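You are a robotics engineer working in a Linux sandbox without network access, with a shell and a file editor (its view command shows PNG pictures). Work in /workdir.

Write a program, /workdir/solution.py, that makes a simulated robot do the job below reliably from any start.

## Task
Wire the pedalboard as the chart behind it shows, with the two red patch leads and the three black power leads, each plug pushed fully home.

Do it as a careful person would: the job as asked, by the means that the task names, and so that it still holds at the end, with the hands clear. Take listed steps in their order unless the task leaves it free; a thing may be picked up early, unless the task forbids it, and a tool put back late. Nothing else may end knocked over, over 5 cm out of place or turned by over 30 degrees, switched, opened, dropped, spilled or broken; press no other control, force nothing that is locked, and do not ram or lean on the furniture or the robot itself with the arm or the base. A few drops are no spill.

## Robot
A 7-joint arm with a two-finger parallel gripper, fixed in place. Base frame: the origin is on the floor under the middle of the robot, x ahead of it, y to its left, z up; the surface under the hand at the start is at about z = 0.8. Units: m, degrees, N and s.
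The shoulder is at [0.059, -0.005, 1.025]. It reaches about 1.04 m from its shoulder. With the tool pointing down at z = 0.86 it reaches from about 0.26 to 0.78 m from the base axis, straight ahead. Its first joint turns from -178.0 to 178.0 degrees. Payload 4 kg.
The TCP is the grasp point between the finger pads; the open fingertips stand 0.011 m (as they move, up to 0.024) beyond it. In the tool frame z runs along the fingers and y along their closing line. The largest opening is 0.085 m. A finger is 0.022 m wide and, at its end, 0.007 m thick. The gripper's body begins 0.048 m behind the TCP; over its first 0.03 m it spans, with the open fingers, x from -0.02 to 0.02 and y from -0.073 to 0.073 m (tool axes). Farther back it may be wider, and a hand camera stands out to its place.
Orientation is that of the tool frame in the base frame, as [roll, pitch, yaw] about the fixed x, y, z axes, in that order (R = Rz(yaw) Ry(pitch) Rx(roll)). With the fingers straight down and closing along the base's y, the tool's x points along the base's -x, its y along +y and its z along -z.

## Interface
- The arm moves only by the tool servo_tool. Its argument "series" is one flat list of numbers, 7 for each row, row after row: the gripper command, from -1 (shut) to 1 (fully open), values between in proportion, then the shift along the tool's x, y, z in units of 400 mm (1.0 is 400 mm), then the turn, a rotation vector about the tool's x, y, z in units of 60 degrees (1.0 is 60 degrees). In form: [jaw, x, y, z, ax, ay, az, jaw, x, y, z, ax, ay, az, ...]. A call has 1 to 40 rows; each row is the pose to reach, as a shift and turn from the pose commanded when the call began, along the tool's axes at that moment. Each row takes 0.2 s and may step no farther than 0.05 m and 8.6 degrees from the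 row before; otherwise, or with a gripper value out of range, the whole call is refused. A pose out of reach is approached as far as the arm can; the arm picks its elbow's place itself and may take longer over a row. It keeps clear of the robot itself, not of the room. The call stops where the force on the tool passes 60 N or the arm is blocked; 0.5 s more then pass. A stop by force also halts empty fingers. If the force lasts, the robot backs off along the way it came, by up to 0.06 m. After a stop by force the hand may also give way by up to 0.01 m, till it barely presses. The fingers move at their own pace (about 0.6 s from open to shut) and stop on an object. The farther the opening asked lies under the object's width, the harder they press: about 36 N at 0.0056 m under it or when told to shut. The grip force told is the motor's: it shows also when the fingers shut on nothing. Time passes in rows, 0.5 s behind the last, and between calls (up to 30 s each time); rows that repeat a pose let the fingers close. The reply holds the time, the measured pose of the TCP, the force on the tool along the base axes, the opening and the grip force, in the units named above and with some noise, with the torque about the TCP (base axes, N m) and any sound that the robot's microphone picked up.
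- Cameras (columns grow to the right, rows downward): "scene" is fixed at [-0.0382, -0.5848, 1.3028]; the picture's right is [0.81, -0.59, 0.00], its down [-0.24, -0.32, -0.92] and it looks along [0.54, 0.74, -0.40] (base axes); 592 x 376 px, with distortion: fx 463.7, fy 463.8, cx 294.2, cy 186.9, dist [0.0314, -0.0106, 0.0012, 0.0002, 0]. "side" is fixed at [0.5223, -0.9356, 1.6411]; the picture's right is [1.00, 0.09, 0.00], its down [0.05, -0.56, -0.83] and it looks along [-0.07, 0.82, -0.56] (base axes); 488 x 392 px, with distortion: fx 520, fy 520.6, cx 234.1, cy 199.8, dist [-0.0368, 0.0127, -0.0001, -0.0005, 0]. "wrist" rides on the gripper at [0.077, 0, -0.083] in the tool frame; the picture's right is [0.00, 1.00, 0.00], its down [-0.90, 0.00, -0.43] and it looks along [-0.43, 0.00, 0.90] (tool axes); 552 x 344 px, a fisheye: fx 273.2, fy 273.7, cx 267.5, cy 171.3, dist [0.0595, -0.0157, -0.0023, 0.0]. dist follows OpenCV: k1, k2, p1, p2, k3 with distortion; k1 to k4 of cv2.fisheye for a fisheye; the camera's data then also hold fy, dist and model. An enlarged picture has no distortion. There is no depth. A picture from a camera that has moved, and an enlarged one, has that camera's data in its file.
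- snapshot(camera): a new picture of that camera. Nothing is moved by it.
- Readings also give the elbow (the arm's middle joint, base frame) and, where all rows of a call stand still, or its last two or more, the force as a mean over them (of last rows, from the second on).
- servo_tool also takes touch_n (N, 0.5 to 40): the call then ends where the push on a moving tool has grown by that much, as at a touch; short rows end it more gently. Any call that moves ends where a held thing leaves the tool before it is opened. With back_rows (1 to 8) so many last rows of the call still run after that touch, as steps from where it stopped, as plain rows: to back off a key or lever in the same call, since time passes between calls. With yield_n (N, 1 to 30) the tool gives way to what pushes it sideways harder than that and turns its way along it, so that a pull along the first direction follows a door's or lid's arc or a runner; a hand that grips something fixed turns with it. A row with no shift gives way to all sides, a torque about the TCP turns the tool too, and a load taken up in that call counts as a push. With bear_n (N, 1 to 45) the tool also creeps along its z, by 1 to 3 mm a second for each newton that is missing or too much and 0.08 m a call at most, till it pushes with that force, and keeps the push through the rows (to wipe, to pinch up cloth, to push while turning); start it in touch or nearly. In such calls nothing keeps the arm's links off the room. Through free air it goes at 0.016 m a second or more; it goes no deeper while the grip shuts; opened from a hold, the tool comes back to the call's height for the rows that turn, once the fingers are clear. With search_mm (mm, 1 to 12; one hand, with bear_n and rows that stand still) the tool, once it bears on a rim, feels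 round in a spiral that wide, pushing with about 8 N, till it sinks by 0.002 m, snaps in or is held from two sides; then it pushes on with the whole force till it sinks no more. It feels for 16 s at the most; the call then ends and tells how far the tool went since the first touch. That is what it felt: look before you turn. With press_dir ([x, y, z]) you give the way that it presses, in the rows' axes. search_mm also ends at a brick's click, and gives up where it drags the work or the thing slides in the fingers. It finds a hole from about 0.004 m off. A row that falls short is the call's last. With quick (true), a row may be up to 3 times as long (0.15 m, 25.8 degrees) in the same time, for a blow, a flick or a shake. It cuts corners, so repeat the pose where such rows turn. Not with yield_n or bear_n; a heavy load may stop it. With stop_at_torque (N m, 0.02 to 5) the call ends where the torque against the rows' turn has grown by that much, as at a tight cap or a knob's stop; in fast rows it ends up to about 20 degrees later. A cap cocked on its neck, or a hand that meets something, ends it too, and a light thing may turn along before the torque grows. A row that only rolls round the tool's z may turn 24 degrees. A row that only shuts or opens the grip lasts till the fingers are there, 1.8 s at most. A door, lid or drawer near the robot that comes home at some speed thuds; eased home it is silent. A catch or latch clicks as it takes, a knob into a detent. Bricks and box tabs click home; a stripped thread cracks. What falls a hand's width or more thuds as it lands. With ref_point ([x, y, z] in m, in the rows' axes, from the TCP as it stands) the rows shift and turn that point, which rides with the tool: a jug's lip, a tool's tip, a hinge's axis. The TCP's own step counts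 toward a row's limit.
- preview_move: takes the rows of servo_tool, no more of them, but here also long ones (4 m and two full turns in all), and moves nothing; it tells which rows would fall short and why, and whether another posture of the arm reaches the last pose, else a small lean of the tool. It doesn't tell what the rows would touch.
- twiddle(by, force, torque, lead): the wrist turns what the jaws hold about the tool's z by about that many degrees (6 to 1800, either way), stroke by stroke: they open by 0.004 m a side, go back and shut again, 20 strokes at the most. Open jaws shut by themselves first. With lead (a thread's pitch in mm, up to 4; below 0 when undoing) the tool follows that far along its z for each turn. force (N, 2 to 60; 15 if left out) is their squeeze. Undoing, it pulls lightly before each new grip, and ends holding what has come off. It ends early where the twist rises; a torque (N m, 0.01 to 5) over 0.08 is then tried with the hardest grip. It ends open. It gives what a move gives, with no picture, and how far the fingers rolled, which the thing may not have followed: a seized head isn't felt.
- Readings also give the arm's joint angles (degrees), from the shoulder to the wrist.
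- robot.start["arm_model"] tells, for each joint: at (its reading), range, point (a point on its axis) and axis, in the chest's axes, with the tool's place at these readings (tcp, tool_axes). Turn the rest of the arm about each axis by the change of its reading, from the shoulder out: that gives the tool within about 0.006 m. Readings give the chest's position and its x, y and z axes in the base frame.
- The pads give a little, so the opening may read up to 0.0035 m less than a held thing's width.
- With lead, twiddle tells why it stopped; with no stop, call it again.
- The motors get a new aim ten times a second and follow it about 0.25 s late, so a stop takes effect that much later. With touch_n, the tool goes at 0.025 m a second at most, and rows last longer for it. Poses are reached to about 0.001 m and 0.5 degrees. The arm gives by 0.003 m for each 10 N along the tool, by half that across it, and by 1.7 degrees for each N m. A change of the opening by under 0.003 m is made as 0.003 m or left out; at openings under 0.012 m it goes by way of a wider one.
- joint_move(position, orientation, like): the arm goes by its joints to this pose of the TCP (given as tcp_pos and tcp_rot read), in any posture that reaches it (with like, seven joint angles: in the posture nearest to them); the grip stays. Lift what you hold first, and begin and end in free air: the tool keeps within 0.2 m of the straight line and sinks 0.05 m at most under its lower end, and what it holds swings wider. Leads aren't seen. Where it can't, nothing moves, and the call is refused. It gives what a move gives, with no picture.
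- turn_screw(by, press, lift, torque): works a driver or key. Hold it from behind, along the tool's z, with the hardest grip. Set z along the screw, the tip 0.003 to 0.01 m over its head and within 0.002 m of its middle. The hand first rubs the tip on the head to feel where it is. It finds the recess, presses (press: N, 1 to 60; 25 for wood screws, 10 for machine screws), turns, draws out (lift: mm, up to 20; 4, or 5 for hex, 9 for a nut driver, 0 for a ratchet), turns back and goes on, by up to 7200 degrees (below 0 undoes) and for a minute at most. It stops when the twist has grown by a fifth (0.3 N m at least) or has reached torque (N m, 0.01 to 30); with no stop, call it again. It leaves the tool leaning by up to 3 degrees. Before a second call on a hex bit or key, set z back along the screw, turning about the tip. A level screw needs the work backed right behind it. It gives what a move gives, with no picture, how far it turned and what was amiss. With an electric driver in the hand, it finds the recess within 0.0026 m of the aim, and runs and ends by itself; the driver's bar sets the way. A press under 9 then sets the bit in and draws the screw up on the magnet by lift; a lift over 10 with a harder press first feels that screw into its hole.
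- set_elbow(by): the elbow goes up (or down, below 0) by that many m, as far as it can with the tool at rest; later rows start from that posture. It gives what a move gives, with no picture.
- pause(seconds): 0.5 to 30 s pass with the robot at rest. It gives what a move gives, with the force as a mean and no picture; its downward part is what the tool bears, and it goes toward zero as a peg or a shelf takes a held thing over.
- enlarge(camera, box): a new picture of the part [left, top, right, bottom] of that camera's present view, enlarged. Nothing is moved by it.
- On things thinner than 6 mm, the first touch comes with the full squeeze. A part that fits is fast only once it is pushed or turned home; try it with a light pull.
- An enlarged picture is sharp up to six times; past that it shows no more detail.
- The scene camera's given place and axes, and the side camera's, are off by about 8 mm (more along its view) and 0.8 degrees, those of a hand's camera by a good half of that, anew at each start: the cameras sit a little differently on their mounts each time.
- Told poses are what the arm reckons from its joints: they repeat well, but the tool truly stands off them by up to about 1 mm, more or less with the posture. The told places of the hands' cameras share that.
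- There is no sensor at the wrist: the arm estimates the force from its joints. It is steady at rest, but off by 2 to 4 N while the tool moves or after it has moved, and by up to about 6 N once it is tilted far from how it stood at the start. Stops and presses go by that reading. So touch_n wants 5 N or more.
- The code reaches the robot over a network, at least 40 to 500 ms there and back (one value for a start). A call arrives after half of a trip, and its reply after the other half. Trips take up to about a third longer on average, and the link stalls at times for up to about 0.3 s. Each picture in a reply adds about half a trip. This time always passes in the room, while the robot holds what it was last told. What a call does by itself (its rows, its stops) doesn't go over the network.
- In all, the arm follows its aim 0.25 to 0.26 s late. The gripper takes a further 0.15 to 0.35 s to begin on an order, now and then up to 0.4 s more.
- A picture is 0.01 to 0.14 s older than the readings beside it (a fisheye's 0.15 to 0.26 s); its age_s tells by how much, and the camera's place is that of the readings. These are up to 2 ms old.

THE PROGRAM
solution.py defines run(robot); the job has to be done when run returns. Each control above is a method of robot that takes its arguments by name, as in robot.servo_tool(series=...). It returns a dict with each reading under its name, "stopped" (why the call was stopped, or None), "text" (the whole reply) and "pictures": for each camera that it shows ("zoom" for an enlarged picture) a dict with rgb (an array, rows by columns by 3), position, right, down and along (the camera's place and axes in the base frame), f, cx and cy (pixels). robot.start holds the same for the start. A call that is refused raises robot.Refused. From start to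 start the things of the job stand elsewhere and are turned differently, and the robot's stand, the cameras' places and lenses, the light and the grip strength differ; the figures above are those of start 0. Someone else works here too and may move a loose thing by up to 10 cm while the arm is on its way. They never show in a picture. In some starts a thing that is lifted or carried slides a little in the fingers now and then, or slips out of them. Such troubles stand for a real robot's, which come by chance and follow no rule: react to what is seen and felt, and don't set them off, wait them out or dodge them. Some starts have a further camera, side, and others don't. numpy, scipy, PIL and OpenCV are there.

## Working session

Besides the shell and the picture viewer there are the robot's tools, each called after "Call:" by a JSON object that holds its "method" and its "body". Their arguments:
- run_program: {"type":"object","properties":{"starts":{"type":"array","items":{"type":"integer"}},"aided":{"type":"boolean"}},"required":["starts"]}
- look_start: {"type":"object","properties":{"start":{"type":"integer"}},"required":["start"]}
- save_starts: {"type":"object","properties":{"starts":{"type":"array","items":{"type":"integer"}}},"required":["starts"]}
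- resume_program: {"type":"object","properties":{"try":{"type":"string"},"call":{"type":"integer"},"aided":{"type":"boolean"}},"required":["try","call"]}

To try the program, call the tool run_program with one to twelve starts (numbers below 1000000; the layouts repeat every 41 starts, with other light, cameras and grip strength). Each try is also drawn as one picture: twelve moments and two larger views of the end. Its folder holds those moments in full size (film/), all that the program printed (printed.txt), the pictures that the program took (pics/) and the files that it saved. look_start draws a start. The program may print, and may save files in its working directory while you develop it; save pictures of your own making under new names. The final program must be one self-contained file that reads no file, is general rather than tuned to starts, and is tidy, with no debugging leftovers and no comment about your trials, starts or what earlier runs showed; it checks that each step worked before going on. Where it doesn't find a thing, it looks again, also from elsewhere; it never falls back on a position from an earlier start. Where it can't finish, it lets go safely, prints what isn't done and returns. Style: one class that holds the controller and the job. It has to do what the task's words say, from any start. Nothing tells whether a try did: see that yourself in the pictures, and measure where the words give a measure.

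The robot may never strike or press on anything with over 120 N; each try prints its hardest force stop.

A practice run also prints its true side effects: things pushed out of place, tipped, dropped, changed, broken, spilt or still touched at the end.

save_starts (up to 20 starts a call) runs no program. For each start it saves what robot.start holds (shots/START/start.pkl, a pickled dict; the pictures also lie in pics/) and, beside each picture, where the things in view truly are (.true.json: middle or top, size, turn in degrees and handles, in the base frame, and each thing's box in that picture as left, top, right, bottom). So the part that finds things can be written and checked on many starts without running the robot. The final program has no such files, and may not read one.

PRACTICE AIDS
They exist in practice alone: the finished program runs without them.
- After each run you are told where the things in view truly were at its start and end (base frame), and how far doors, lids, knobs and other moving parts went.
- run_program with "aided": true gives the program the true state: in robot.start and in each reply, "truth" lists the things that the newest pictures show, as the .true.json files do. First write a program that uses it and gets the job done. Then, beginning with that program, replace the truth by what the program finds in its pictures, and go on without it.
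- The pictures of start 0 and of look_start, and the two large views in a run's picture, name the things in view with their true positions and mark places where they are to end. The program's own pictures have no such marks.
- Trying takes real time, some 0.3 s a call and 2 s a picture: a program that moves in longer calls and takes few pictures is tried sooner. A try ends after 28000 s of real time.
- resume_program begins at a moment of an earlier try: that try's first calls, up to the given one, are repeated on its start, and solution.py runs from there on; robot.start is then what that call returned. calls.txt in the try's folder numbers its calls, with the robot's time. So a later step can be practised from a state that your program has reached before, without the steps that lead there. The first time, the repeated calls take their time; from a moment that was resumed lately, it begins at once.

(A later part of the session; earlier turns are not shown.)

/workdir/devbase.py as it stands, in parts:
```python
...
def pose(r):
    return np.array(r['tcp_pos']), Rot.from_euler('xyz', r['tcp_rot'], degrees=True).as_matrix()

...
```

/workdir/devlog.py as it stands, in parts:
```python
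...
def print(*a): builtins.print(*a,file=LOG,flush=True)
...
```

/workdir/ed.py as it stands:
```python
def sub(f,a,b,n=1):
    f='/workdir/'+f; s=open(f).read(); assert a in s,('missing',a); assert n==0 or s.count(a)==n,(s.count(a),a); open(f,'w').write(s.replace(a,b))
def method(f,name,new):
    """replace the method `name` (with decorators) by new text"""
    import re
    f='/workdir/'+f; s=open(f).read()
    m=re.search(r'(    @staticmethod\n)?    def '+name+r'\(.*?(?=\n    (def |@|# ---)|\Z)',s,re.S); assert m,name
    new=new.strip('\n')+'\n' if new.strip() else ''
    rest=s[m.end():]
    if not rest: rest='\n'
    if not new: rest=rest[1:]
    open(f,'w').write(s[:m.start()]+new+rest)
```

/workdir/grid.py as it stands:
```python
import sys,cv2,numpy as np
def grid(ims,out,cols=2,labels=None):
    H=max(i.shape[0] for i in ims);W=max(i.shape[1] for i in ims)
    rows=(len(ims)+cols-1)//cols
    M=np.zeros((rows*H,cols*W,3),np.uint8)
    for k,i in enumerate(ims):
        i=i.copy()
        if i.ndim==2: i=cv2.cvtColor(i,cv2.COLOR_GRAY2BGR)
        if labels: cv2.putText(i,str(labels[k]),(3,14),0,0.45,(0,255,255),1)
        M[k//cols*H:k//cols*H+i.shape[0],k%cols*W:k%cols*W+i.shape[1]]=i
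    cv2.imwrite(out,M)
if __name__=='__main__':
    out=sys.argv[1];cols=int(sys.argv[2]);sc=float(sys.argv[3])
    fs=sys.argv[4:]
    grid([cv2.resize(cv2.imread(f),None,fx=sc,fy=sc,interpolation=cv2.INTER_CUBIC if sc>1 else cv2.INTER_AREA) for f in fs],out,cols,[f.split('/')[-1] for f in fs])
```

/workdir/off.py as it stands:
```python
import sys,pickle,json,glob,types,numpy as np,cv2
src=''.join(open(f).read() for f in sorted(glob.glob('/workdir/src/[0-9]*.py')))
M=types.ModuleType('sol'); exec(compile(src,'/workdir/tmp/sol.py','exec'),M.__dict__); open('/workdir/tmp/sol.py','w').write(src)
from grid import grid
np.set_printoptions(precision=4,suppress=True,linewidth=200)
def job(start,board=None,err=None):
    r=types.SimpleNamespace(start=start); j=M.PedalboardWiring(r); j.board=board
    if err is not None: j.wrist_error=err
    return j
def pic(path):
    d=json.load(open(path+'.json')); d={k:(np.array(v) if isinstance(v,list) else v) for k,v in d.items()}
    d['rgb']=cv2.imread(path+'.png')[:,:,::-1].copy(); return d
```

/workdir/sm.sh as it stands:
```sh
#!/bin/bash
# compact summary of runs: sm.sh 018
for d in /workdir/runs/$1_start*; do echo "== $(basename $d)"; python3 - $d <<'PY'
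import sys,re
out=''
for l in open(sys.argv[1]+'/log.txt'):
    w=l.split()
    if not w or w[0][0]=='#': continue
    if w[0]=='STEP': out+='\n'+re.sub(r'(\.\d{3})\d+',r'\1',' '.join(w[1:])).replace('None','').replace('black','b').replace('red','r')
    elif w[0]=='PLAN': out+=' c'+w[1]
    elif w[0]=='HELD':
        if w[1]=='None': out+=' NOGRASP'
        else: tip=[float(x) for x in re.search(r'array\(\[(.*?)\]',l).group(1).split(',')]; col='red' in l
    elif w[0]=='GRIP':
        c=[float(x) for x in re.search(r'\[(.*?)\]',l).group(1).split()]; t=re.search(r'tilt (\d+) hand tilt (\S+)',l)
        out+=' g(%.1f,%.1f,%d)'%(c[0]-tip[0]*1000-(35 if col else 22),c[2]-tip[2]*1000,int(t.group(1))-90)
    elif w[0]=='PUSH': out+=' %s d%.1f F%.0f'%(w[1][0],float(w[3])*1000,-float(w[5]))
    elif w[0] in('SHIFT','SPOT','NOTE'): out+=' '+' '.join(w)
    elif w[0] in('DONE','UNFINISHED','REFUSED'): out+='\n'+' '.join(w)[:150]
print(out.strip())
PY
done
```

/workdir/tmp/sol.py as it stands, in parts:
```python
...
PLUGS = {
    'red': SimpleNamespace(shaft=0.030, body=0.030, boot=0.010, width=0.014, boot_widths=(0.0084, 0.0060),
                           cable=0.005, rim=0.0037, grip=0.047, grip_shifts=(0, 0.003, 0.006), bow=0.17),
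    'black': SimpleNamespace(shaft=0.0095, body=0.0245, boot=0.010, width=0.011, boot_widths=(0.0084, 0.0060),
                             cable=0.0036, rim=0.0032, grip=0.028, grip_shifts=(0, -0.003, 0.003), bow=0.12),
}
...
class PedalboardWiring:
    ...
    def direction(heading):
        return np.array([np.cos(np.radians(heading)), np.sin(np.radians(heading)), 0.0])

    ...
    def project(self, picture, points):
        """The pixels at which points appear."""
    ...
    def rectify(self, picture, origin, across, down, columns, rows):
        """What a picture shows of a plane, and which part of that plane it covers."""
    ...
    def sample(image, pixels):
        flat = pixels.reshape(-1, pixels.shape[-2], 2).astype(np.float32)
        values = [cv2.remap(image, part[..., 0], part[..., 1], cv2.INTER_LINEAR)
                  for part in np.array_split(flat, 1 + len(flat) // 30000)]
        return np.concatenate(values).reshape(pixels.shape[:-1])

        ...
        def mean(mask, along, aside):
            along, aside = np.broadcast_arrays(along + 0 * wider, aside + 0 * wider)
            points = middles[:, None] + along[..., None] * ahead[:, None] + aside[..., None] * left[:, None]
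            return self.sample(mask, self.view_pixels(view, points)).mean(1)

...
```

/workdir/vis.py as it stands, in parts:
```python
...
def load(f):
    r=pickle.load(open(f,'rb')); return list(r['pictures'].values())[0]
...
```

```bash
cd /workdir && cat > t_grip1.py <<'E'
from off import *
start=pickle.load(open('shots/1/start.pkl','rb'))
ims=[]
for d in sorted(glob.glob('runs/019_*')):
  G=[g for g in pickle.load(open(d+'/grips.pkl','rb')) if g['held']['colour']=='black' and g['pose'][2]>0.85]
  for g in G[0::2]:
    j=job(start,g['board']); j.pose=g['pose']; j.axes=g['axes']; h=types.SimpleNamespace(**g['held'])
    c=j.axes.T@(g['truth'][1]-j.pose[:3]); L=0.022
    tip=np.array([c[0]-L,0,c[2]]); res=0.000125; top=0.052
    o=j.pose[:3]+j.axes@(tip+[top,-0.006,0])
    im,_=j.rectify(g['pic'],o,j.axes[:,1]*res,-j.axes[:,0]*res,96,480)
    im=(255*(im/255.)**0.5).astype(np.uint8).copy()
    for b in (0,0.0095,0.034,0.044): cv2.line(im,(0,int((top-b)/res)),(8,int((top-b)/res)),(0,255,0),1)
    ims.append(im)
cv2.imwrite('tmp/g.png',np.hstack(ims)[:,:,::-1])
E
python3 t_grip1.py
```

```text
(no output)
```

View /workdir/tmp/g.png

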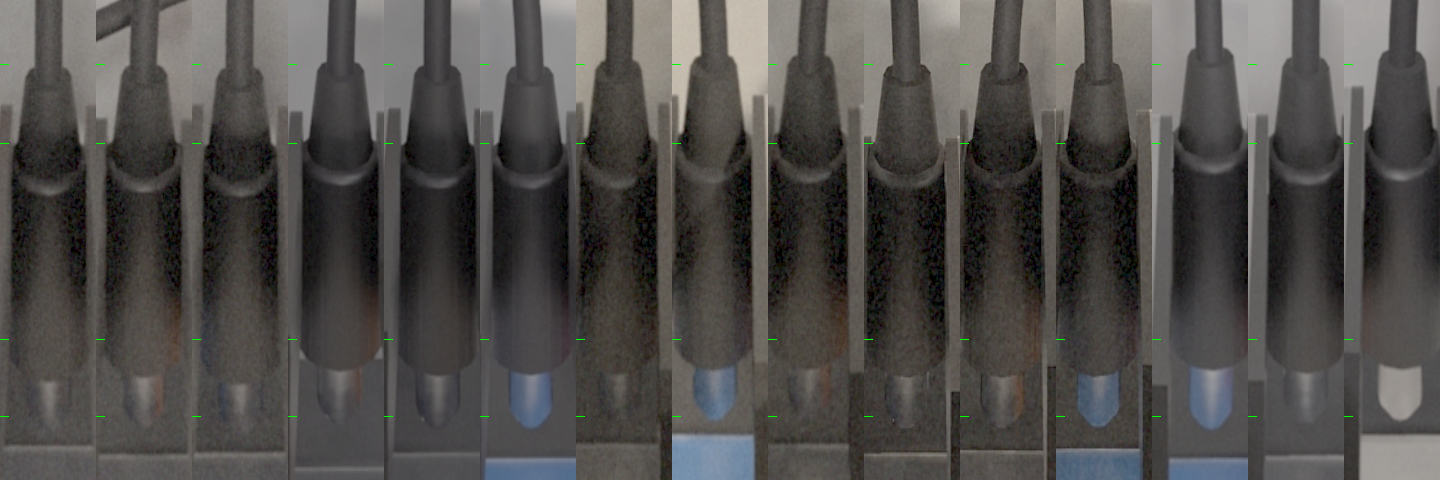

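```bash
cd /workdir && cat > solution.py <<'E'
import numpy as np
def run(robot):
    def go(name,rows,**k):
        try: r=robot.servo_tool(series=[float(v) for row in rows for v in [-1,*np.array(row[:3])/0.4,*np.array(row[3:])/60]],**k)
        except robot.Refused as e: print(name,'REFUSED',e); return
        print(name,r['time'],r['tcp_pos'],r['tcp_rot'],r['force'],r['moment'],str(r['stopped'])[:60],r.get('heard'),[t['tilt'] for t in r['truth'] if 'plug' in t['name'] and t['centre'][2]>0.83] if isinstance(r.get('truth'),list) else '')
    s=robot.start; print(s['tcp_pos'],s['tcp_rot'],s['force'],s['moment'])
    Z=[0]*6
    go('bear+yield',[Z]*12,bear_n=14,press_dir=[-1,0,0],yield_n=1)
    go('fwd yield',[[-0.001*k,0,0,0,0,0] for k in range(1,6)],yield_n=1,touch_n=5)
    go('still yield',[Z]*8,yield_n=1)
    go('bear',[Z]*12,bear_n=14,press_dir=[-1,0,0])
    go('still yield',[Z]*8,yield_n=1)
    go('bear',[Z]*12,bear_n=14,press_dir=[-1,0,0])
E
```

```text
(no output)
```

Call:
{"method": "resume_program", "body": {"try": "019_start23", "call": 125, "aided": true}}

```text
start 23: the program ran to its end; ended at 290 s after 6 calls; force stops 0; side effects: patch lead a is still touched; picture: runs/020_start23/film.png
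truly, at the start (base frame, m): red patch lead middle [0.501, 0.213, 0.803]; patch plug middle [0.458, 0.102, 0.807], turned 90.0 degrees; patch plug middle [0.505, 0.094, 0.807], turned 160.0 degrees; red patch lead middle [0.42, -0.109, 0.803]; patch plug middle [0.467, 0.001, 0.807], turned 131.0 degrees; patch plug middle [0.506, -0.026, 0.807], turned 128.0 degrees; black power lead middle [0.411, 0.301, 0.802]; power plug middle [0.378, 0.194, 0.805], turned 38.0 degrees; power plug middle [0.426, 0.19, 0.805], turned 170.0 degrees; black power lead middle [0.412, -0.147, 0.805]; power plug middle [0.341, -0.061, 0.805], turned -171.0 degrees; power plug middle [0.385, -0.043, 0.805], turned 95.0 degrees; black power lead middle [0.404, -0.335, 0.802]; power plug middle [0.356, -0.234, 0.805], turned -177.0 degrees; power plug middle [0.403, -0.223, 0.805], turned 26.0 degrees; pedalboard middle [0.614, -0.06, 0.845], turned -90.0 degrees
truly, at the end (base frame, m): red patch lead middle [0.391, 0.093, 0.817]; patch plug middle [0.529, 0.045, 0.847], turned 112.0 degrees; patch plug middle [0.423, 0.243, 0.807], turned 154.0 degrees; red patch lead middle [0.447, -0.123, 0.83]; patch plug middle [0.548, -0.016, 0.849], turned -87.0 degrees; patch plug middle [0.549, -0.229, 0.849], turned 87.0 degrees; black power lead middle [0.411, 0.301, 0.802]; power plug middle [0.378, 0.194, 0.805], turned 71.0 degrees; power plug middle [0.426, 0.19, 0.806], turned 143.0 degrees; black power lead middle [0.414, -0.147, 0.803]; power plug middle [0.341, -0.061, 0.806], turned 27.0 degrees; power plug middle [0.383, -0.045, 0.806], turned -156.0 degrees; black power lead middle [0.404, -0.335, 0.802]; power plug middle [0.356, -0.234, 0.806], turned 21.0 degrees; power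 plug middle [0.403, -0.223, 0.805], turned 26.0 degrees; pedalboard middle [0.614, -0.06, 0.845], turned -90.0 degrees
[0.5187, 0.0453, 0.8631] [-179.9, -3.5, -179.1] [-13.8, -0.6, 2.6] [0.06, 0.28, 0.0]
bear+yield 278.5 [0.5187, 0.0452, 0.8631] [-179.9, -3.5, -179.1] [-14.4, 0.6, -1.3] [0.08, 0.2, -0.03] None None [95, 90, 90]
fwd yield 279.7 [0.5191, 0.0452, 0.8633] [180.0, -3.8, -179.1] [-0.5, 0.9, -2.4] [0.12, 0.12, -0.12] stopped in row 4: the force on the tool changed by as much a None [94, 90, 90]
still yield 281.9 [0.5191, 0.0452, 0.8633] [180.0, -3.7, -179.1] [0.7, 0.8, -2.2] [0.12, 0.1, -0.15] None None [94, 90, 90]
bear 284.9 [0.5204, 0.0452, 0.8639] [-179.8, -4.6, -178.9] [-13.9, -0.4, 5.6] [-0.09, 0.21, 0.0] None None [94, 90, 90]
still yield 287.1 [0.5204, 0.0452, 0.8639] [-179.8, -4.6, -178.9] [-12.7, -1.0, 5.1] [-0.08, 0.23, 0.05] None None [94, 90, 90]
bear 290.1 [0.5205, 0.0452, 0.8639] [-179.8, -4.6, -178.9] [-13.3, -0.3, 4.6] [-0.09, 0.22, 0.0] None None [94, 90, 90]
```

```bash
cd /workdir && cat > src/67_inhand.py <<'E'
    # ------------------------------------------------------------------ the plug in the fingers

    @staticmethod
    def held_edges(colour):
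        """The edges of a held plug that the hand camera sees, by name.

        Each has its points as (back from the tip, aside, up), and the way in which the picture gets lighter.
        """
        shape = PLUGS[colour]
        radius, shoulder = shape.width / 2 - 0.0003, shape.shaft + shape.body
        end, (thick, thin) = shoulder + shape.boot, np.divide(shape.boot_widths, 2)

        def arc(back, size, angles):
            return np.array([[back, size * np.sin(angle), size * np.cos(angle)] for angle in np.radians(angles)])

        front, rear = np.array([-1, 0, 0]), np.array([1, 0, 0])
        edges = {'front': (arc(shape.shaft + 0.0003, radius, np.linspace(-40, 40, 13)), front)}
        if colour == 'red':
            edges['shoulder'] = arc(shoulder - 0.0003, radius, [-128, -120, -112, 112, 120, 128]), rear
            edges['root'] = arc(shoulder, thick, np.linspace(-60, 60, 9)), front
            edges['end'] = arc(end, shape.cable / 2, np.linspace(-50, 50, 7)), rear
        else:
            edges['rim'] = arc(shoulder - 0.0008, radius, np.linspace(-40, 40, 13)), rear
            edges['end'] = arc(end, thin, [-132, -126, -120, 120, 126, 132]), rear
        return edges

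    def see_grip(self, picture, held):
        """How the plug has slid and turned in the fingers: gives its tip in the tool frame and its lean."""
        red, green, _ = cv2.split(cv2.GaussianBlur(picture['rgb'].astype(np.float32), (0, 0), 1.2))
        lightness, paleness = np.log(red + 12), 3 * (green - red) / (red + green + 30)
        grip = -held.tip[0] / np.cos(np.radians(held.lean))
        pivot = held.tip[2] - grip * np.sin(np.radians(held.lean))

        def tool_points(points, changes):
            slide, sink, turn = changes.T[..., None]
            back, up, lean = points[:, 0] - grip + slide, points[:, 2], np.radians(held.lean - turn)
            return np.stack([back * np.cos(lean) - up * np.sin(lean), points[:, 1] + 0 * lean,
                             pivot + sink - back * np.sin(lean) - up * np.cos(lean)], -1)

        best, spans, steps = np.zeros(3), np.array([0.012, 0.004, 15]), np.array([0.0004, 0.001, 1.0])
        for _ in range(2):
            grids = np.meshgrid(*(np.arange(-span, span + step / 2, step) for span, step in zip(spans, steps)))
            changes = best + np.column_stack([grid.ravel() for grid in grids])
            scores = -PW * np.log1p((changes / [0.004, 0.001, 3]) ** 2).sum(1)
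            self.st = {}
            for name, (points, way) in self.held_edges(held.colour).items():
                channel = paleness if held.colour == 'red' and name in ('front', 'shoulder') else lightness
                darker, lighter = (self.sample(channel, self.project(picture, self.pose[:3] + tool_points(
                    points + side * 0.0004 * way, changes) @ self.axes.T)) for side in (-1, 1))
                self.st[name] = np.tanh((lighter - darker) / TS[held.colour]).mean(1)
                scores += self.st[name]
            index = scores.argmax()
            best, spans, steps = changes[index], steps, steps / 4
        self.st = {k: round(float(v[index]), 2) for k, v in self.st.items()}
        return tool_points(np.zeros((1, 3)), best[None])[0, 0], held.lean - best[2]

E
cat > t_grip.py <<'E'
from off import *
import time
start=pickle.load(open('shots/1/start.pkl','rb'))
M.PW=float(sys.argv[1]); M.TS={'red':float(sys.argv[2]),'black':float(sys.argv[3])}
rng=np.random.default_rng(0)
rows=[]
for d in sorted(sum([glob.glob('runs/%s_*'%a) for a in sys.argv[4:]],[])):
    for k,g in enumerate(pickle.load(open(d+'/grips.pkl','rb'))):
      if g['pose'][2]<0.855: continue
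      for pert in (0,1,-1):
        j=job(start,g['board']); j.pose=g['pose']; j.axes=g['axes']; h=types.SimpleNamespace(**g['held'])
        a=np.radians(7*pert); piv=np.array([0,0,h.tip[2]+h.tip[0]*np.tan(np.radians(h.lean))]); v=h.tip-piv
        h.tip=piv+np.array([v[0]*np.cos(a)+v[2]*np.sin(a),0,v[2]*np.cos(a)-v[0]*np.sin(a)])+np.array([rng.uniform(-.004,.004),0,rng.uniform(-.001,.001)])*abs(pert); h.lean+=7*pert
        t=time.time(); tip,lean=j.see_grip(g['pic'],h); t=time.time()-t
        c=j.axes.T@(g['truth'][1]-j.pose[:3]); L=0.035 if h.colour=='red' else 0.022
        p=np.radians(lean); ce=tip+L*np.array([np.cos(p),0,-np.sin(p)])
        e=(ce-c)*1000; wp=g['pose'][4]-lean; tt=g['truth'][2]-90
        rows.append((h.colour[0],abs(pert),e[0],e[2],wp-tt,*j.st.values()))
        if pert==0 and(abs(e[2])>2 or abs(wp-tt)>3): print(d[5:],k,h.colour,'err',e[[0,2]].round(1),'pitch %.1f'%wp,tt,j.st)
for c in 'rb':
    for up in (0,1):
        R=np.array([r[2:] for r in rows if r[0]==c and r[1]==up]); print(c,up,len(R),'med',np.median(R,0).round(2),'mad',(1.48*np.median(abs(R-np.median(R,0)),0)).round(2)[:3],'max',abs(R).max(0).round(1)[:3],(abs(R[:,2])>3).sum())
print(t)
E
python3 t_grip.py 0.15 0.6 0.25 019
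```

```text
019_start16 19 black err [-0.5 -0.3] pitch -2.4 2 {'front': 0.62, 'rim': 0.9, 'end': 0.97}
019_start17 7 black err [-0.6  0.2] pitch -2.2 2 {'front': 0.77, 'rim': 0.83, 'end': 0.63}
019_start17 9 black err [-0.8  0.5] pitch -3.1 0 {'front': 0.44, 'rim': 0.77, 'end': 0.55}
019_start2 7 red err [-1.6  2.3] pitch 2.1 2 {'front': 0.55, 'shoulder': 0.19, 'root': 0.56, 'end': 0.69}
019_start23 11 black err [-0.2  0.7] pitch -3.4 0 {'front': 0.27, 'rim': 0.63, 'end': 0.5}
019_start23 17 black err [ 0.5 -0. ] pitch -3.0 0 {'front': 0.49, 'rim': 0.64, 'end': 0.36}
019_start3 9 black err [-0.9  0.7] pitch -3.4 0 {'front': 0.51, 'rim': 0.88, 'end': 0.43}
019_start9 5 black err [ 1.9 -1. ] pitch -0.7 4 {'front': 0.51, 'rim': 0.74, 'end': 0.2}
019_start9 9 black err [0.3 0.2] pitch -3.5 0 {'front': 0.4, 'rim': 0.71, 'end': 0.09}
019_start9 17 black err [ 0.9 -0.1] pitch -2.3 1 {'front': 0.63, 'rim': 0.73, 'end': 0.05}
r 0 25 med [-0.56  0.64 -1.    0.67  0.4   0.71  0.82] mad [0.96 0.52 0.37] max [1.6 2.3 2.5] 0
r 1 50 med [-0.55  0.7  -1.25  0.66  0.39  0.72  0.82] mad [1.25 0.78 0.92] max [2.9 2.8 5.2] 2
b 0 29 med [-0.6   0.65 -2.65  0.51  0.73  0.52] mad [0.96 0.6  0.74] max [9.1 1.9 4.7] 9
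b 1 58 med [-0.76  0.14 -3.25  0.64  0.73  0.55] mad [1.15 1.16 1.48] max [ 8.3  7.  22.8] 47
0.07023859024047852
```

```bash
cd /workdir && cat > t_g4.py <<'E'
from off import *
start=pickle.load(open('shots/1/start.pkl','rb'))
R={}
for d in sorted(sum([glob.glob('runs/%s_*'%a) for a in sys.argv[1:]],[])):
    for k,g in enumerate(pickle.load(open(d+'/grips.pkl','rb'))):
        if g['pose'][2]<0.855 or g['truth'][2]!=90: continue
        j=job(start,g['board']); col=g['held']['colour']; pic=g['pic']
        red, green, _ = cv2.split(cv2.GaussianBlur(pic['rgb'].astype(np.float32), (0, 0), 1.2))
        li, pa = np.log(red + 12), 3 * (green - red) / (red + green + 30)
        ah=j.direction(g['pose'][3]); le=j.direction(g['pose'][3]+90); c=g['truth'][1].copy(); c-=le*((c-g['pose'][:3])@le)
        tip=c+ah*(0.035 if col=='red' else 0.022); offs=np.arange(-0.003,0.003,0.00005); row=[]
        for name,(P,way) in j.held_edges(col).items():
            ch=pa if col=='red' and name in('front','shoulder') else li
            f=lambda s:j.sample(ch,j.project(pic,tip-(P[:,0]+offs[:,None]+s*0.0004*way[0])[...,None]*ah+P[:,1:2]*le+P[:,2:3]*M.UP))
            sc=np.tanh((f(1)-f(-1))/(0.6 if col=='red' else 0.3)).mean(1); row.append(offs[sc.argmax()]*1000)
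        row=np.array(row); R.setdefault(col,[]).append([row[0],*(row[1:]-row[0])])
for c,r in R.items():
    r=np.array(r); print(c,len(r),list(j.held_edges(c)),np.median(r,0).round(2),(1.48*np.median(abs(r-np.median(r,0)),0)).round(2),r.std(0).round(2))
E
python3 t_g4.py 019
```

```text
red 16 ['front', 'shoulder', 'root', 'end'] [ 0.08 -0.83 -0.53 -0.93] [0.63 0.52 0.11 0.19] [0.72 0.45 0.17 0.22]
black 21 ['front', 'rim', 'end'] [ 0.45 -1.25 -1.6 ] [0.52 0.15 0.37] [0.57 0.21 0.65]
```

```bash
cd /workdir && python3 - <<'E'
from ed import *
f='src/67_inhand.py'
sub(f,"arc(shape.shaft + 0.0003,","arc(shape.shaft + 0.0006,")
sub(f,"arc(shoulder - 0.0003,","arc(shoulder - 0.0008,")
sub(f,"arc(shoulder, thick","arc(shoulder - 0.0002, thick")
sub(f,"arc(end, shape.cable","arc(end - 0.0006, shape.cable")
sub(f,"arc(shoulder - 0.0008, radius, np","arc(shoulder - 0.00175, radius, np")
sub(f,"arc(end, thin","arc(end - 0.0013, thin")
E
python3 t_grip.py 0.15 0.6 0.25 019;  python3 t_grip.py 0.08 0.6 0.25 019;  python3 t_grip.py 0.08 0.6 0.15 019 | tail -3
```

```text
r 0 25 med [-0.18 -0.08  0.25  0.68  0.46  0.76  0.83] mad [0.87 0.48 0.59] max [1.5 1.8 1.9] 0
r 1 50 med [-0.27 -0.09  0.1   0.68  0.46  0.76  0.83] mad [1.05 0.68 0.78] max [2.6 2.  9.2] 4
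b 0 29 med [0.32 0.13 0.1  0.52 0.74 0.6 ] mad [0.67 0.36 0.59] max [2.8 1.6 2.4] 0
b 1 58 med [ 0.16 -0.04  0.23  0.6   0.74  0.62] mad [1.17 0.92 1.3 ] max [ 8.5  7.3 22.9] 12
0.06783723831176758
019_start9 5 black err [ 3.4 -2.3] pitch 1.3 4 {'front': 0.53, 'rim': 0.76, 'end': 0.21}
019_start9 7 black err [-8.  -0.9] pitch 4.8 -1 {'front': 0.68, 'rim': -0.01, 'end': 0.51}
r 0 25 med [ 0.14 -0.16  0.05  0.68  0.46  0.76  0.83] mad [1.33 0.73 0.67] max [2.6 1.8 2.5] 0
r 1 50 med [-0.25 -0.11  0.1   0.68  0.46  0.76  0.84] mad [1.34 0.81 1.22] max [ 5.2  4.  19.2] 6
b 0 29 med [0.29 0.01 0.   0.53 0.74 0.61] mad [0.82 0.52 0.81] max [8.  2.3 5.8] 1
b 1 58 med [ 0.07 -0.26  0.25  0.6   0.75  0.62] mad [0.97 1.   1.26] max [ 8.5  7.7 23.1] 10
0.08005857467651367
b 0 29 med [0.3  0.13 0.25 0.63 0.85 0.78] mad [0.83 0.54 0.74] max [3.9 2.8 3.4] 1
b 1 58 med [ 0.15 -0.06  0.35  0.68  0.85  0.8 ] mad [1.01 0.88 1.04] max [ 8.3  7.7 22.9] 11
0.07861709594726562
```

```bash
cd /workdir && sed -i 's/if pert==0 and(abs(e\[2\])>2 or abs(wp-tt)>3): print(d\[5:\],k,/if abs(wp-tt)>3.5: print(d[5:],k,pert,/' t_grip.py && python3 t_grip.py 0.12 0.6 0.25 019
```

```text
019_start16 15 -1 black err [-1.9 -2. ] pitch 14.3 1 {'front': 0.86, 'rim': 0.44, 'end': 1.0}
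019_start16 17 1 black err [0.5 0.6] pitch -7.2 0 {'front': 0.09, 'rim': 0.91, 'end': 0.98}
019_start23 11 1 black err [1.4 1.3] pitch -8.2 0 {'front': 0.06, 'rim': 0.61, 'end': 0.53}
019_start23 17 -1 black err [-1.2 -3.1] pitch 22.2 0 {'front': 0.93, 'rim': 0.67, 'end': 0.1}
019_start3 19 1 black err [2.1 0.4] pitch -9.4 0 {'front': 0.1, 'rim': 0.55, 'end': 0.37}
019_start3 19 -1 black err [ 0.4 -6.6] pitch 23.1 0 {'front': 0.97, 'rim': 0.6, 'end': 0.46}
019_start9 7 -1 black err [-8.5 -0.3] pitch 6.2 -1 {'front': 0.7, 'rim': -0.03, 'end': 0.51}
019_start9 9 -1 black err [-6.1 -2.1] pitch 9.8 0 {'front': 0.77, 'rim': -0.08, 'end': 0.41}
019_start9 11 1 black err [-7.9 -1.2] pitch 9.0 0 {'front': 0.96, 'rim': 0.02, 'end': 0.47}
019_start9 11 -1 black err [-8.  -1.1] pitch 8.5 0 {'front': 0.95, 'rim': -0.02, 'end': 0.51}
019_start9 13 1 red err [2.7 0.3] pitch -4.2 0 {'front': 0.23, 'shoulder': 0.19, 'root': 0.37, 'end': 0.52}
019_start9 13 -1 red err [-2.  -3.5] pitch 18.0 0 {'front': -0.0, 'shoulder': 0.24, 'root': 0.53, 'end': 0.61}
019_start9 15 1 red err [ 1.9 -0.3] pitch -4.3 0 {'front': 0.24, 'shoulder': 0.29, 'root': 0.43, 'end': 0.54}
019_start9 15 -1 red err [-2.3 -3.9] pitch 15.4 0 {'front': -0.04, 'shoulder': 0.33, 'root': 0.53, 'end': 0.62}
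019_start9 19 -1 black err [ 2.1 -7.3] pitch 22.9 0 {'front': 0.94, 'rim': 0.73, 'end': 0.15}
r 0 25 med [-0.06 -0.1   0.15  0.68  0.46  0.76  0.83] mad [1.17 0.51 0.52] max [1.8 1.8 1.9] 0
r 1 50 med [-0.26 -0.06  0.12  0.68  0.46  0.76  0.83] mad [1.22 0.61 0.92] max [ 2.7  3.9 18. ] 4
b 0 29 med [0.32 0.13 0.15 0.52 0.75 0.6 ] mad [0.67 0.36 0.59] max [3.2 2.1 2.7] 0
b 1 58 med [ 0.13 -0.07  0.25  0.6   0.74  0.62] mad [0.94 0.87 1.11] max [ 8.5  7.3 23.1] 12
0.08266878128051758
```

```bash
cd /workdir && cat > mv.py <<'E'
import sys,cv2
from grid import grid
# mv.py x0 x1 scale cols run:k,k run:k
x0,x1,sc,cols=int(sys.argv[1]),int(sys.argv[2]),float(sys.argv[3]),int(sys.argv[4]); ims=[];L=[]
for a in sys.argv[5:]:
    r,ks=a.split(':')
    for k in ks.split(','):
        im=cv2.imread('runs/%s/v%02d.png'%(r.replace('_','_start'),int(k)))[90:,x0:x1]; ims.append(cv2.resize(im,None,fx=sc,fy=sc,interpolation=cv2.INTER_AREA)); L.append(r+':'+k)
grid(ims,'tmp/g.png',cols,L)
E
python3 mv.py 50 680 0.55 4 019_17:5,6 019_9:12,13 019_23:14,15,16,17 019_16:7,8 019_3:8,9; ./sm.sh 018 | grep -E -- '==|-> (1|6) ' | cut -c1-100
```

```text
== 018_start1
9 b [-0.197 0.236] -108 -> 6  c0.05 g(-0.3,0.5,0) g(-0.1,0.9,0) T d9.1 F14
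10 b [-0.084 0.168] 57 -> 1  c1.57 NOGRASP SHIFT len 0.012 cost 0.31 [-0.1041 0.1364] SPOT [-0.089 0
11 b [-0.086 0.229] 57 -> 1  c0.01 g(1.4,0.8,-12) g(1.8,1.0,1) T d11.1 F17
== 018_start16
5 b [-0.161 0.271] -97 -> 6  c0.00 g(1.1,0.5,0) g(1.9,-0.1,0) T d11.2 F12
6 b [-0.082 0.201] 60 -> 1  c2.42 NOGRASP SHIFT len 0.066 cost 0.55 [-0.1254 0.1243] SPOT [-0.117 0.
7 b [-0.107 0.209] 67 -> 1  c0.00 g(0.7,0.5,0) g(1.2,-0.3,1) T d9.6 F11
== 018_start5
7 b [-0.184 0.197] -83 -> 6  c0.00 g(1.6,0.5,0) g(1.2,-0.3,0) T d11.6 F17
8 b [-0.099 0.182] 64 -> 1  c2.20 NOGRASP SHIFT len 0.012 cost 0.11 [-0.1154 0.1494] SPOT [-0.138 0.
9 b [-0.134 0.174] 69 -> 1  c0.00 g(-0.4,-0.7,0) g(-0.2,0.2,-1) T d9.9 F14
== 018_start7
1 b [-0.193 0.252] -119 -> 6  c0.20 g(-0.4,0.5,0) g(-0.2,0.1,0) T d8.8 F10
2 b [-0.12 0.175] 68 -> 1  c0.00 g(1.8,0.7,0) g(1.4,0.1,0) T d12.2 F18
```

View /workdir/tmp/g.png

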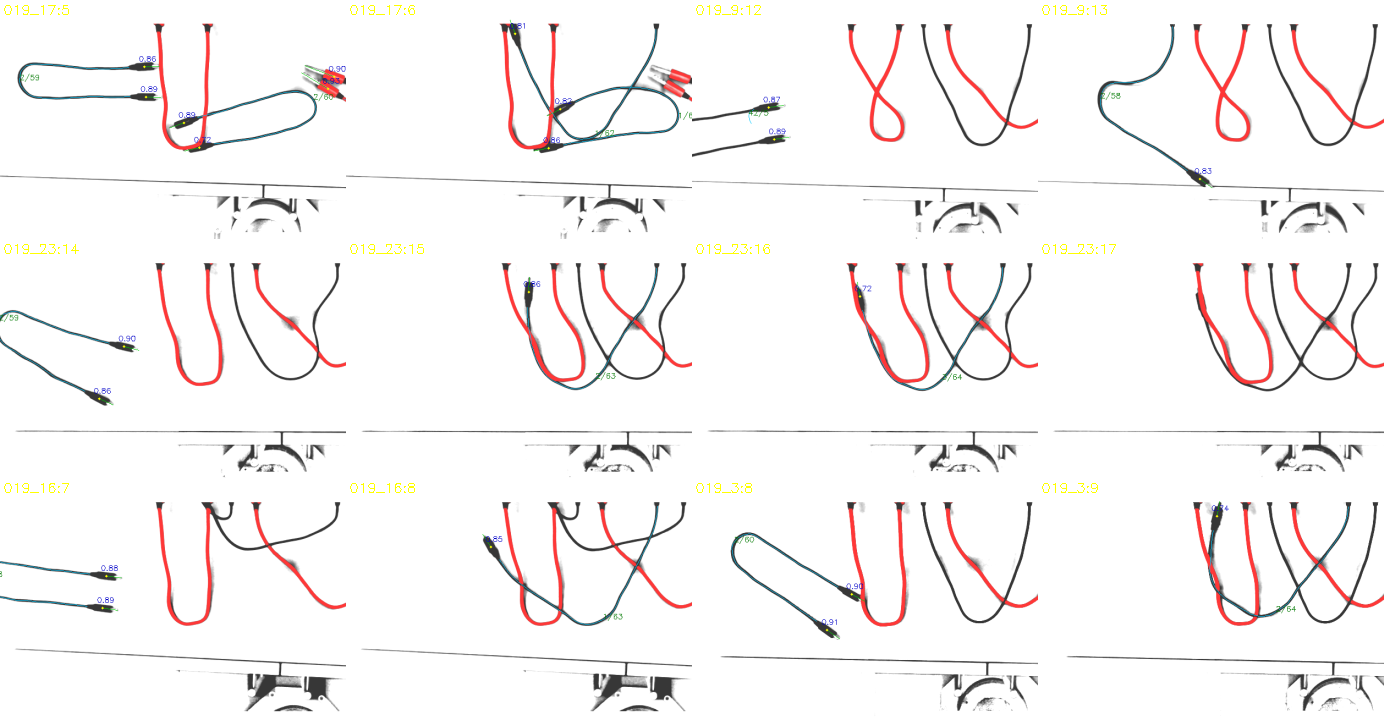

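```bash
cd /workdir && python3 -c "
import pickle;s=pickle.load(open('shots/1/start.pkl','rb'));print(s['arm_model']['range'])"; awk '/^STEP 11/,/^STEP 12/' runs/019_start23/log.txt | grep -v enlarge | head -9 | sed -e 's/F=.*q=/q=/' | cut -c1-260; awk '/^STEP 14/,/^STEP 15/' runs/019_start23/log.txt | grep -v enlarge | sed -n '2p;9p' | sed -e 's/F=.*q=/q=/' | cut -c1-200; cat kin.py | head -40; python3 - <<'E'
import re,glob,numpy as np
R=[]
for f in glob.glob('/workdir/runs/01[89]*/log.txt'):
    for l in open(f):
        m=re.search(r'servo.*b=\[(.*?)\] rot=\[(.*?)\].*q=\[(.*?)\]',l)
        if m: R.append([*map(float,m.group(1).split()),float(m.group(2).split(',')[2]),*map(float,m.group(3).split())])
R=np.array(R); h=(R[:,3]-180+140)%360-140
for a in range(-140,220,30):
    s=R[(h>=a)&(h<a+30)&(R[:,2]<0.15)]
    if len(s): print(a,len(s),s[:,4:].min(0),s[:,4:].max(0))
E
```

```text
[[-175.0, 175.0], [-126.0, 126.0], [-175.0, 175.0], [2.0, 145.0], [-175.0, 175.0], [-117.0, 117.0], [-175.0, 175.0]]
STEP 11 black [-0.234  0.297] -132 -> 6 None
  #342 t717.9 servo22  b=[-0.2307  0.2908  0.2018] rot=[179.8, 0.2, 51.1] q=[  21   10  -24  105 -175  -66 -175]  {'out of reach, approached as far as the arm can': 'row 18 (row 18: joint 5, 7 at its end (1 is at the shoulder); short by 0.007 m and 3.0 degrees
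  #343 t718.6 servo7  b=[-0.2329  0.2903  0.1977] rot=[179.9, 0.3, 51.1] q=[  21   10  -24  106 -175  -65 -176]  {'out of reach, approached as far as the arm can': 'row 1 (row 1: joint 5, 7 at its end (1 is at the shoulder); short by 0.026 m and 1.0 degrees)'}
  #345 t720.8 servo7  b=[-0.2274  0.2447  0.1298] rot=[180.0, -0.3, 48.4] q=[  16   12  -21  118 -174  -51 -172]  {'mean force': [1.99, 0.47, -0.84]}
PLAN 0.09
GRASP err (array([ 2. ,  0.9, -0.5]), 90) sup 0.66 raw [-0.0025 -1.5993] cost 0.09 pose [0. 0.] op 0.020999999999999998
  #347 t721.8 servo6  b=[-0.2286  0.269   0.1296] rot=[180.0, -0.2, 47.8] q=[  24   13  -17  116 -175  -51 -176]  {'out of reach, approached as far as the arm can': 'row 1 (row 1: joint 5, 7 at its end (1 is at the shoulder); short by 0.005 m and 0.0 degrees)'
HELD None
SHIFT len 0.018 cost 0.15 [-0.2055  0.324 ]
  #392 t807.7 servo20  b=[-0.2035  0.277   0.2012] rot=[-179.8, -0.1, 64.2] q=[  -3   16  -50  103 -167  -67 -166]  {'mean force': [2.68, -1.49, -0.91]}
  #399 t821.0 servo10 {'touch_n': 6} b=[-0.2026  0.282   0.0253] rot=[180.0, 0.0, 63.0] q=[  18   30  -26  119 -158  -36 -176]  
import numpy as np,pickle
from scipy.spatial.transform import Rotation as Rot
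from scipy.optimize import least_squares
def toolR(yaw, tilt=0.0):
    R0=np.array([[-1,0,0],[0,1,0],[0,0,-1.]])
    return Rot.from_euler('z',yaw,degrees=True).as_matrix()@Rot.from_euler('y',-tilt,degrees=True).as_matrix()@R0
class Arm:
    def __init__(s,st):
        m=st['arm_model']; s.m=m; s.c=np.array(st['chest position'])
    def fk(s,q):
        m=s.m; R=np.eye(3); t=np.zeros(3); pts=[]
        for a,p,q0,qi in zip(m['axis'],m['point'],m['at'],q):
            a=np.array(a)/np.linalg.norm(a);p=np.array(p)
            pts.append(R@p+t+s.c)
            Ri=Rot.from_rotvec(a*np.radians(qi-q0)).as_matrix()
            t=t+R@(p-Ri@p); R=R@Ri
        return R@np.array(m['tcp'])+t+s.c, R@np.array(m['tool_axes']).T, pts
    def ik(s,p,R,q0,fix=None):
        def f(q):
            a,b,_=s.fk(q)
            e=np.r_[(a-p)*1000,Rot.from_matrix(b@R.T).as_rotvec()*300,(q-q0)*0.002]
            if fix: e=np.r_[e,q[fix[0]]-fix[1]]
            return e
        r=least_squares(f,np.array(q0,float)); return r.x,np.linalg.norm(r.fun[:6])
if __name__=='__main__':
    np.set_printoptions(precision=3,suppress=True)
    st=pickle.load(open('shots/0/start.pkl','rb')); A=Arm(st)
    print(A.fk([74.9, 40.1, 63.0, 104.3, -42.1, 42.0, -175.7])[:2])
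    for p in [(0.55,0.25,0.86),(0.55,-0.2,0.86),(0.33,0,0.825),(0.7,0.2,0.86),(0.75,0.1,0.86),(0.3,0,1.15),(0.45,0,1.05)]:
        for tilt in (0,20,40):
            q,e=A.ik(np.array(p),toolR(0,tilt),[0,20,0,90,160,-70,0],fix=(4,160))
            print(p,tilt,q.round(0),round(e,2),A.fk(q)[2][3])
    import json,glob
    for s in range(40):
        d=pickle.load(open(f'shots/{s}/start.pkl','rb')); print(s,d['joint angles'])
-140 47 [ -43.    5.  -77.   95. -176.  -59. -176.] [  39.   36.   -8.  132. -154.  -28. -151.]
-110 49 [ -37.   19.  -50.   85. -162.  -67. -154.] [   9.   45.  -29.  115. -138.  -32. -103.]
-80 88 [ -68.   16.  -56.   55. -165.  -80. -174.] [  58.   55.  -24.  122. -142.  -37.  -48.]
-50 61 [ -60.   27.  -98.   66. -158.  -93. -154.] [  69.   62.  -31.  113. -119.  -43.  -24.]
-20 512 [ -70.   24. -104.   41. -162. -100. -101.] [  49.   68.  -32.  119. -115.  -40.    7.]
10 75 [ -68.   34. -104.   53. -151. -100.  -76.] [  46.   68.  -46.  122. -113.  -48.   38.]
40 739 [ -79.   28.  -89.    2. -150. -104.  -62.] [  67.   78.  -48.  124. -117.  -48.   39.]
70 160 [ -74.   34.  -98.   28. -142. -100.  -27.] [  62.   69.  -55.  130. -106.  -51.   62.]
100 257 [-100.   41. -110.   31. -137.  -97.  -10.] [  58.   75.  -61.  132. -105.  -60.  100.]
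130 84 [ -35.   44. -102.   70. -134.  -94.   17.] [  40.   73.  -71.  124. -106.  -65.   83.]
160 7 [  15.   58.  -81.   64. -123.  -91.   73.] [  27.   69.  -74.   82. -114.  -80.   81.]
```

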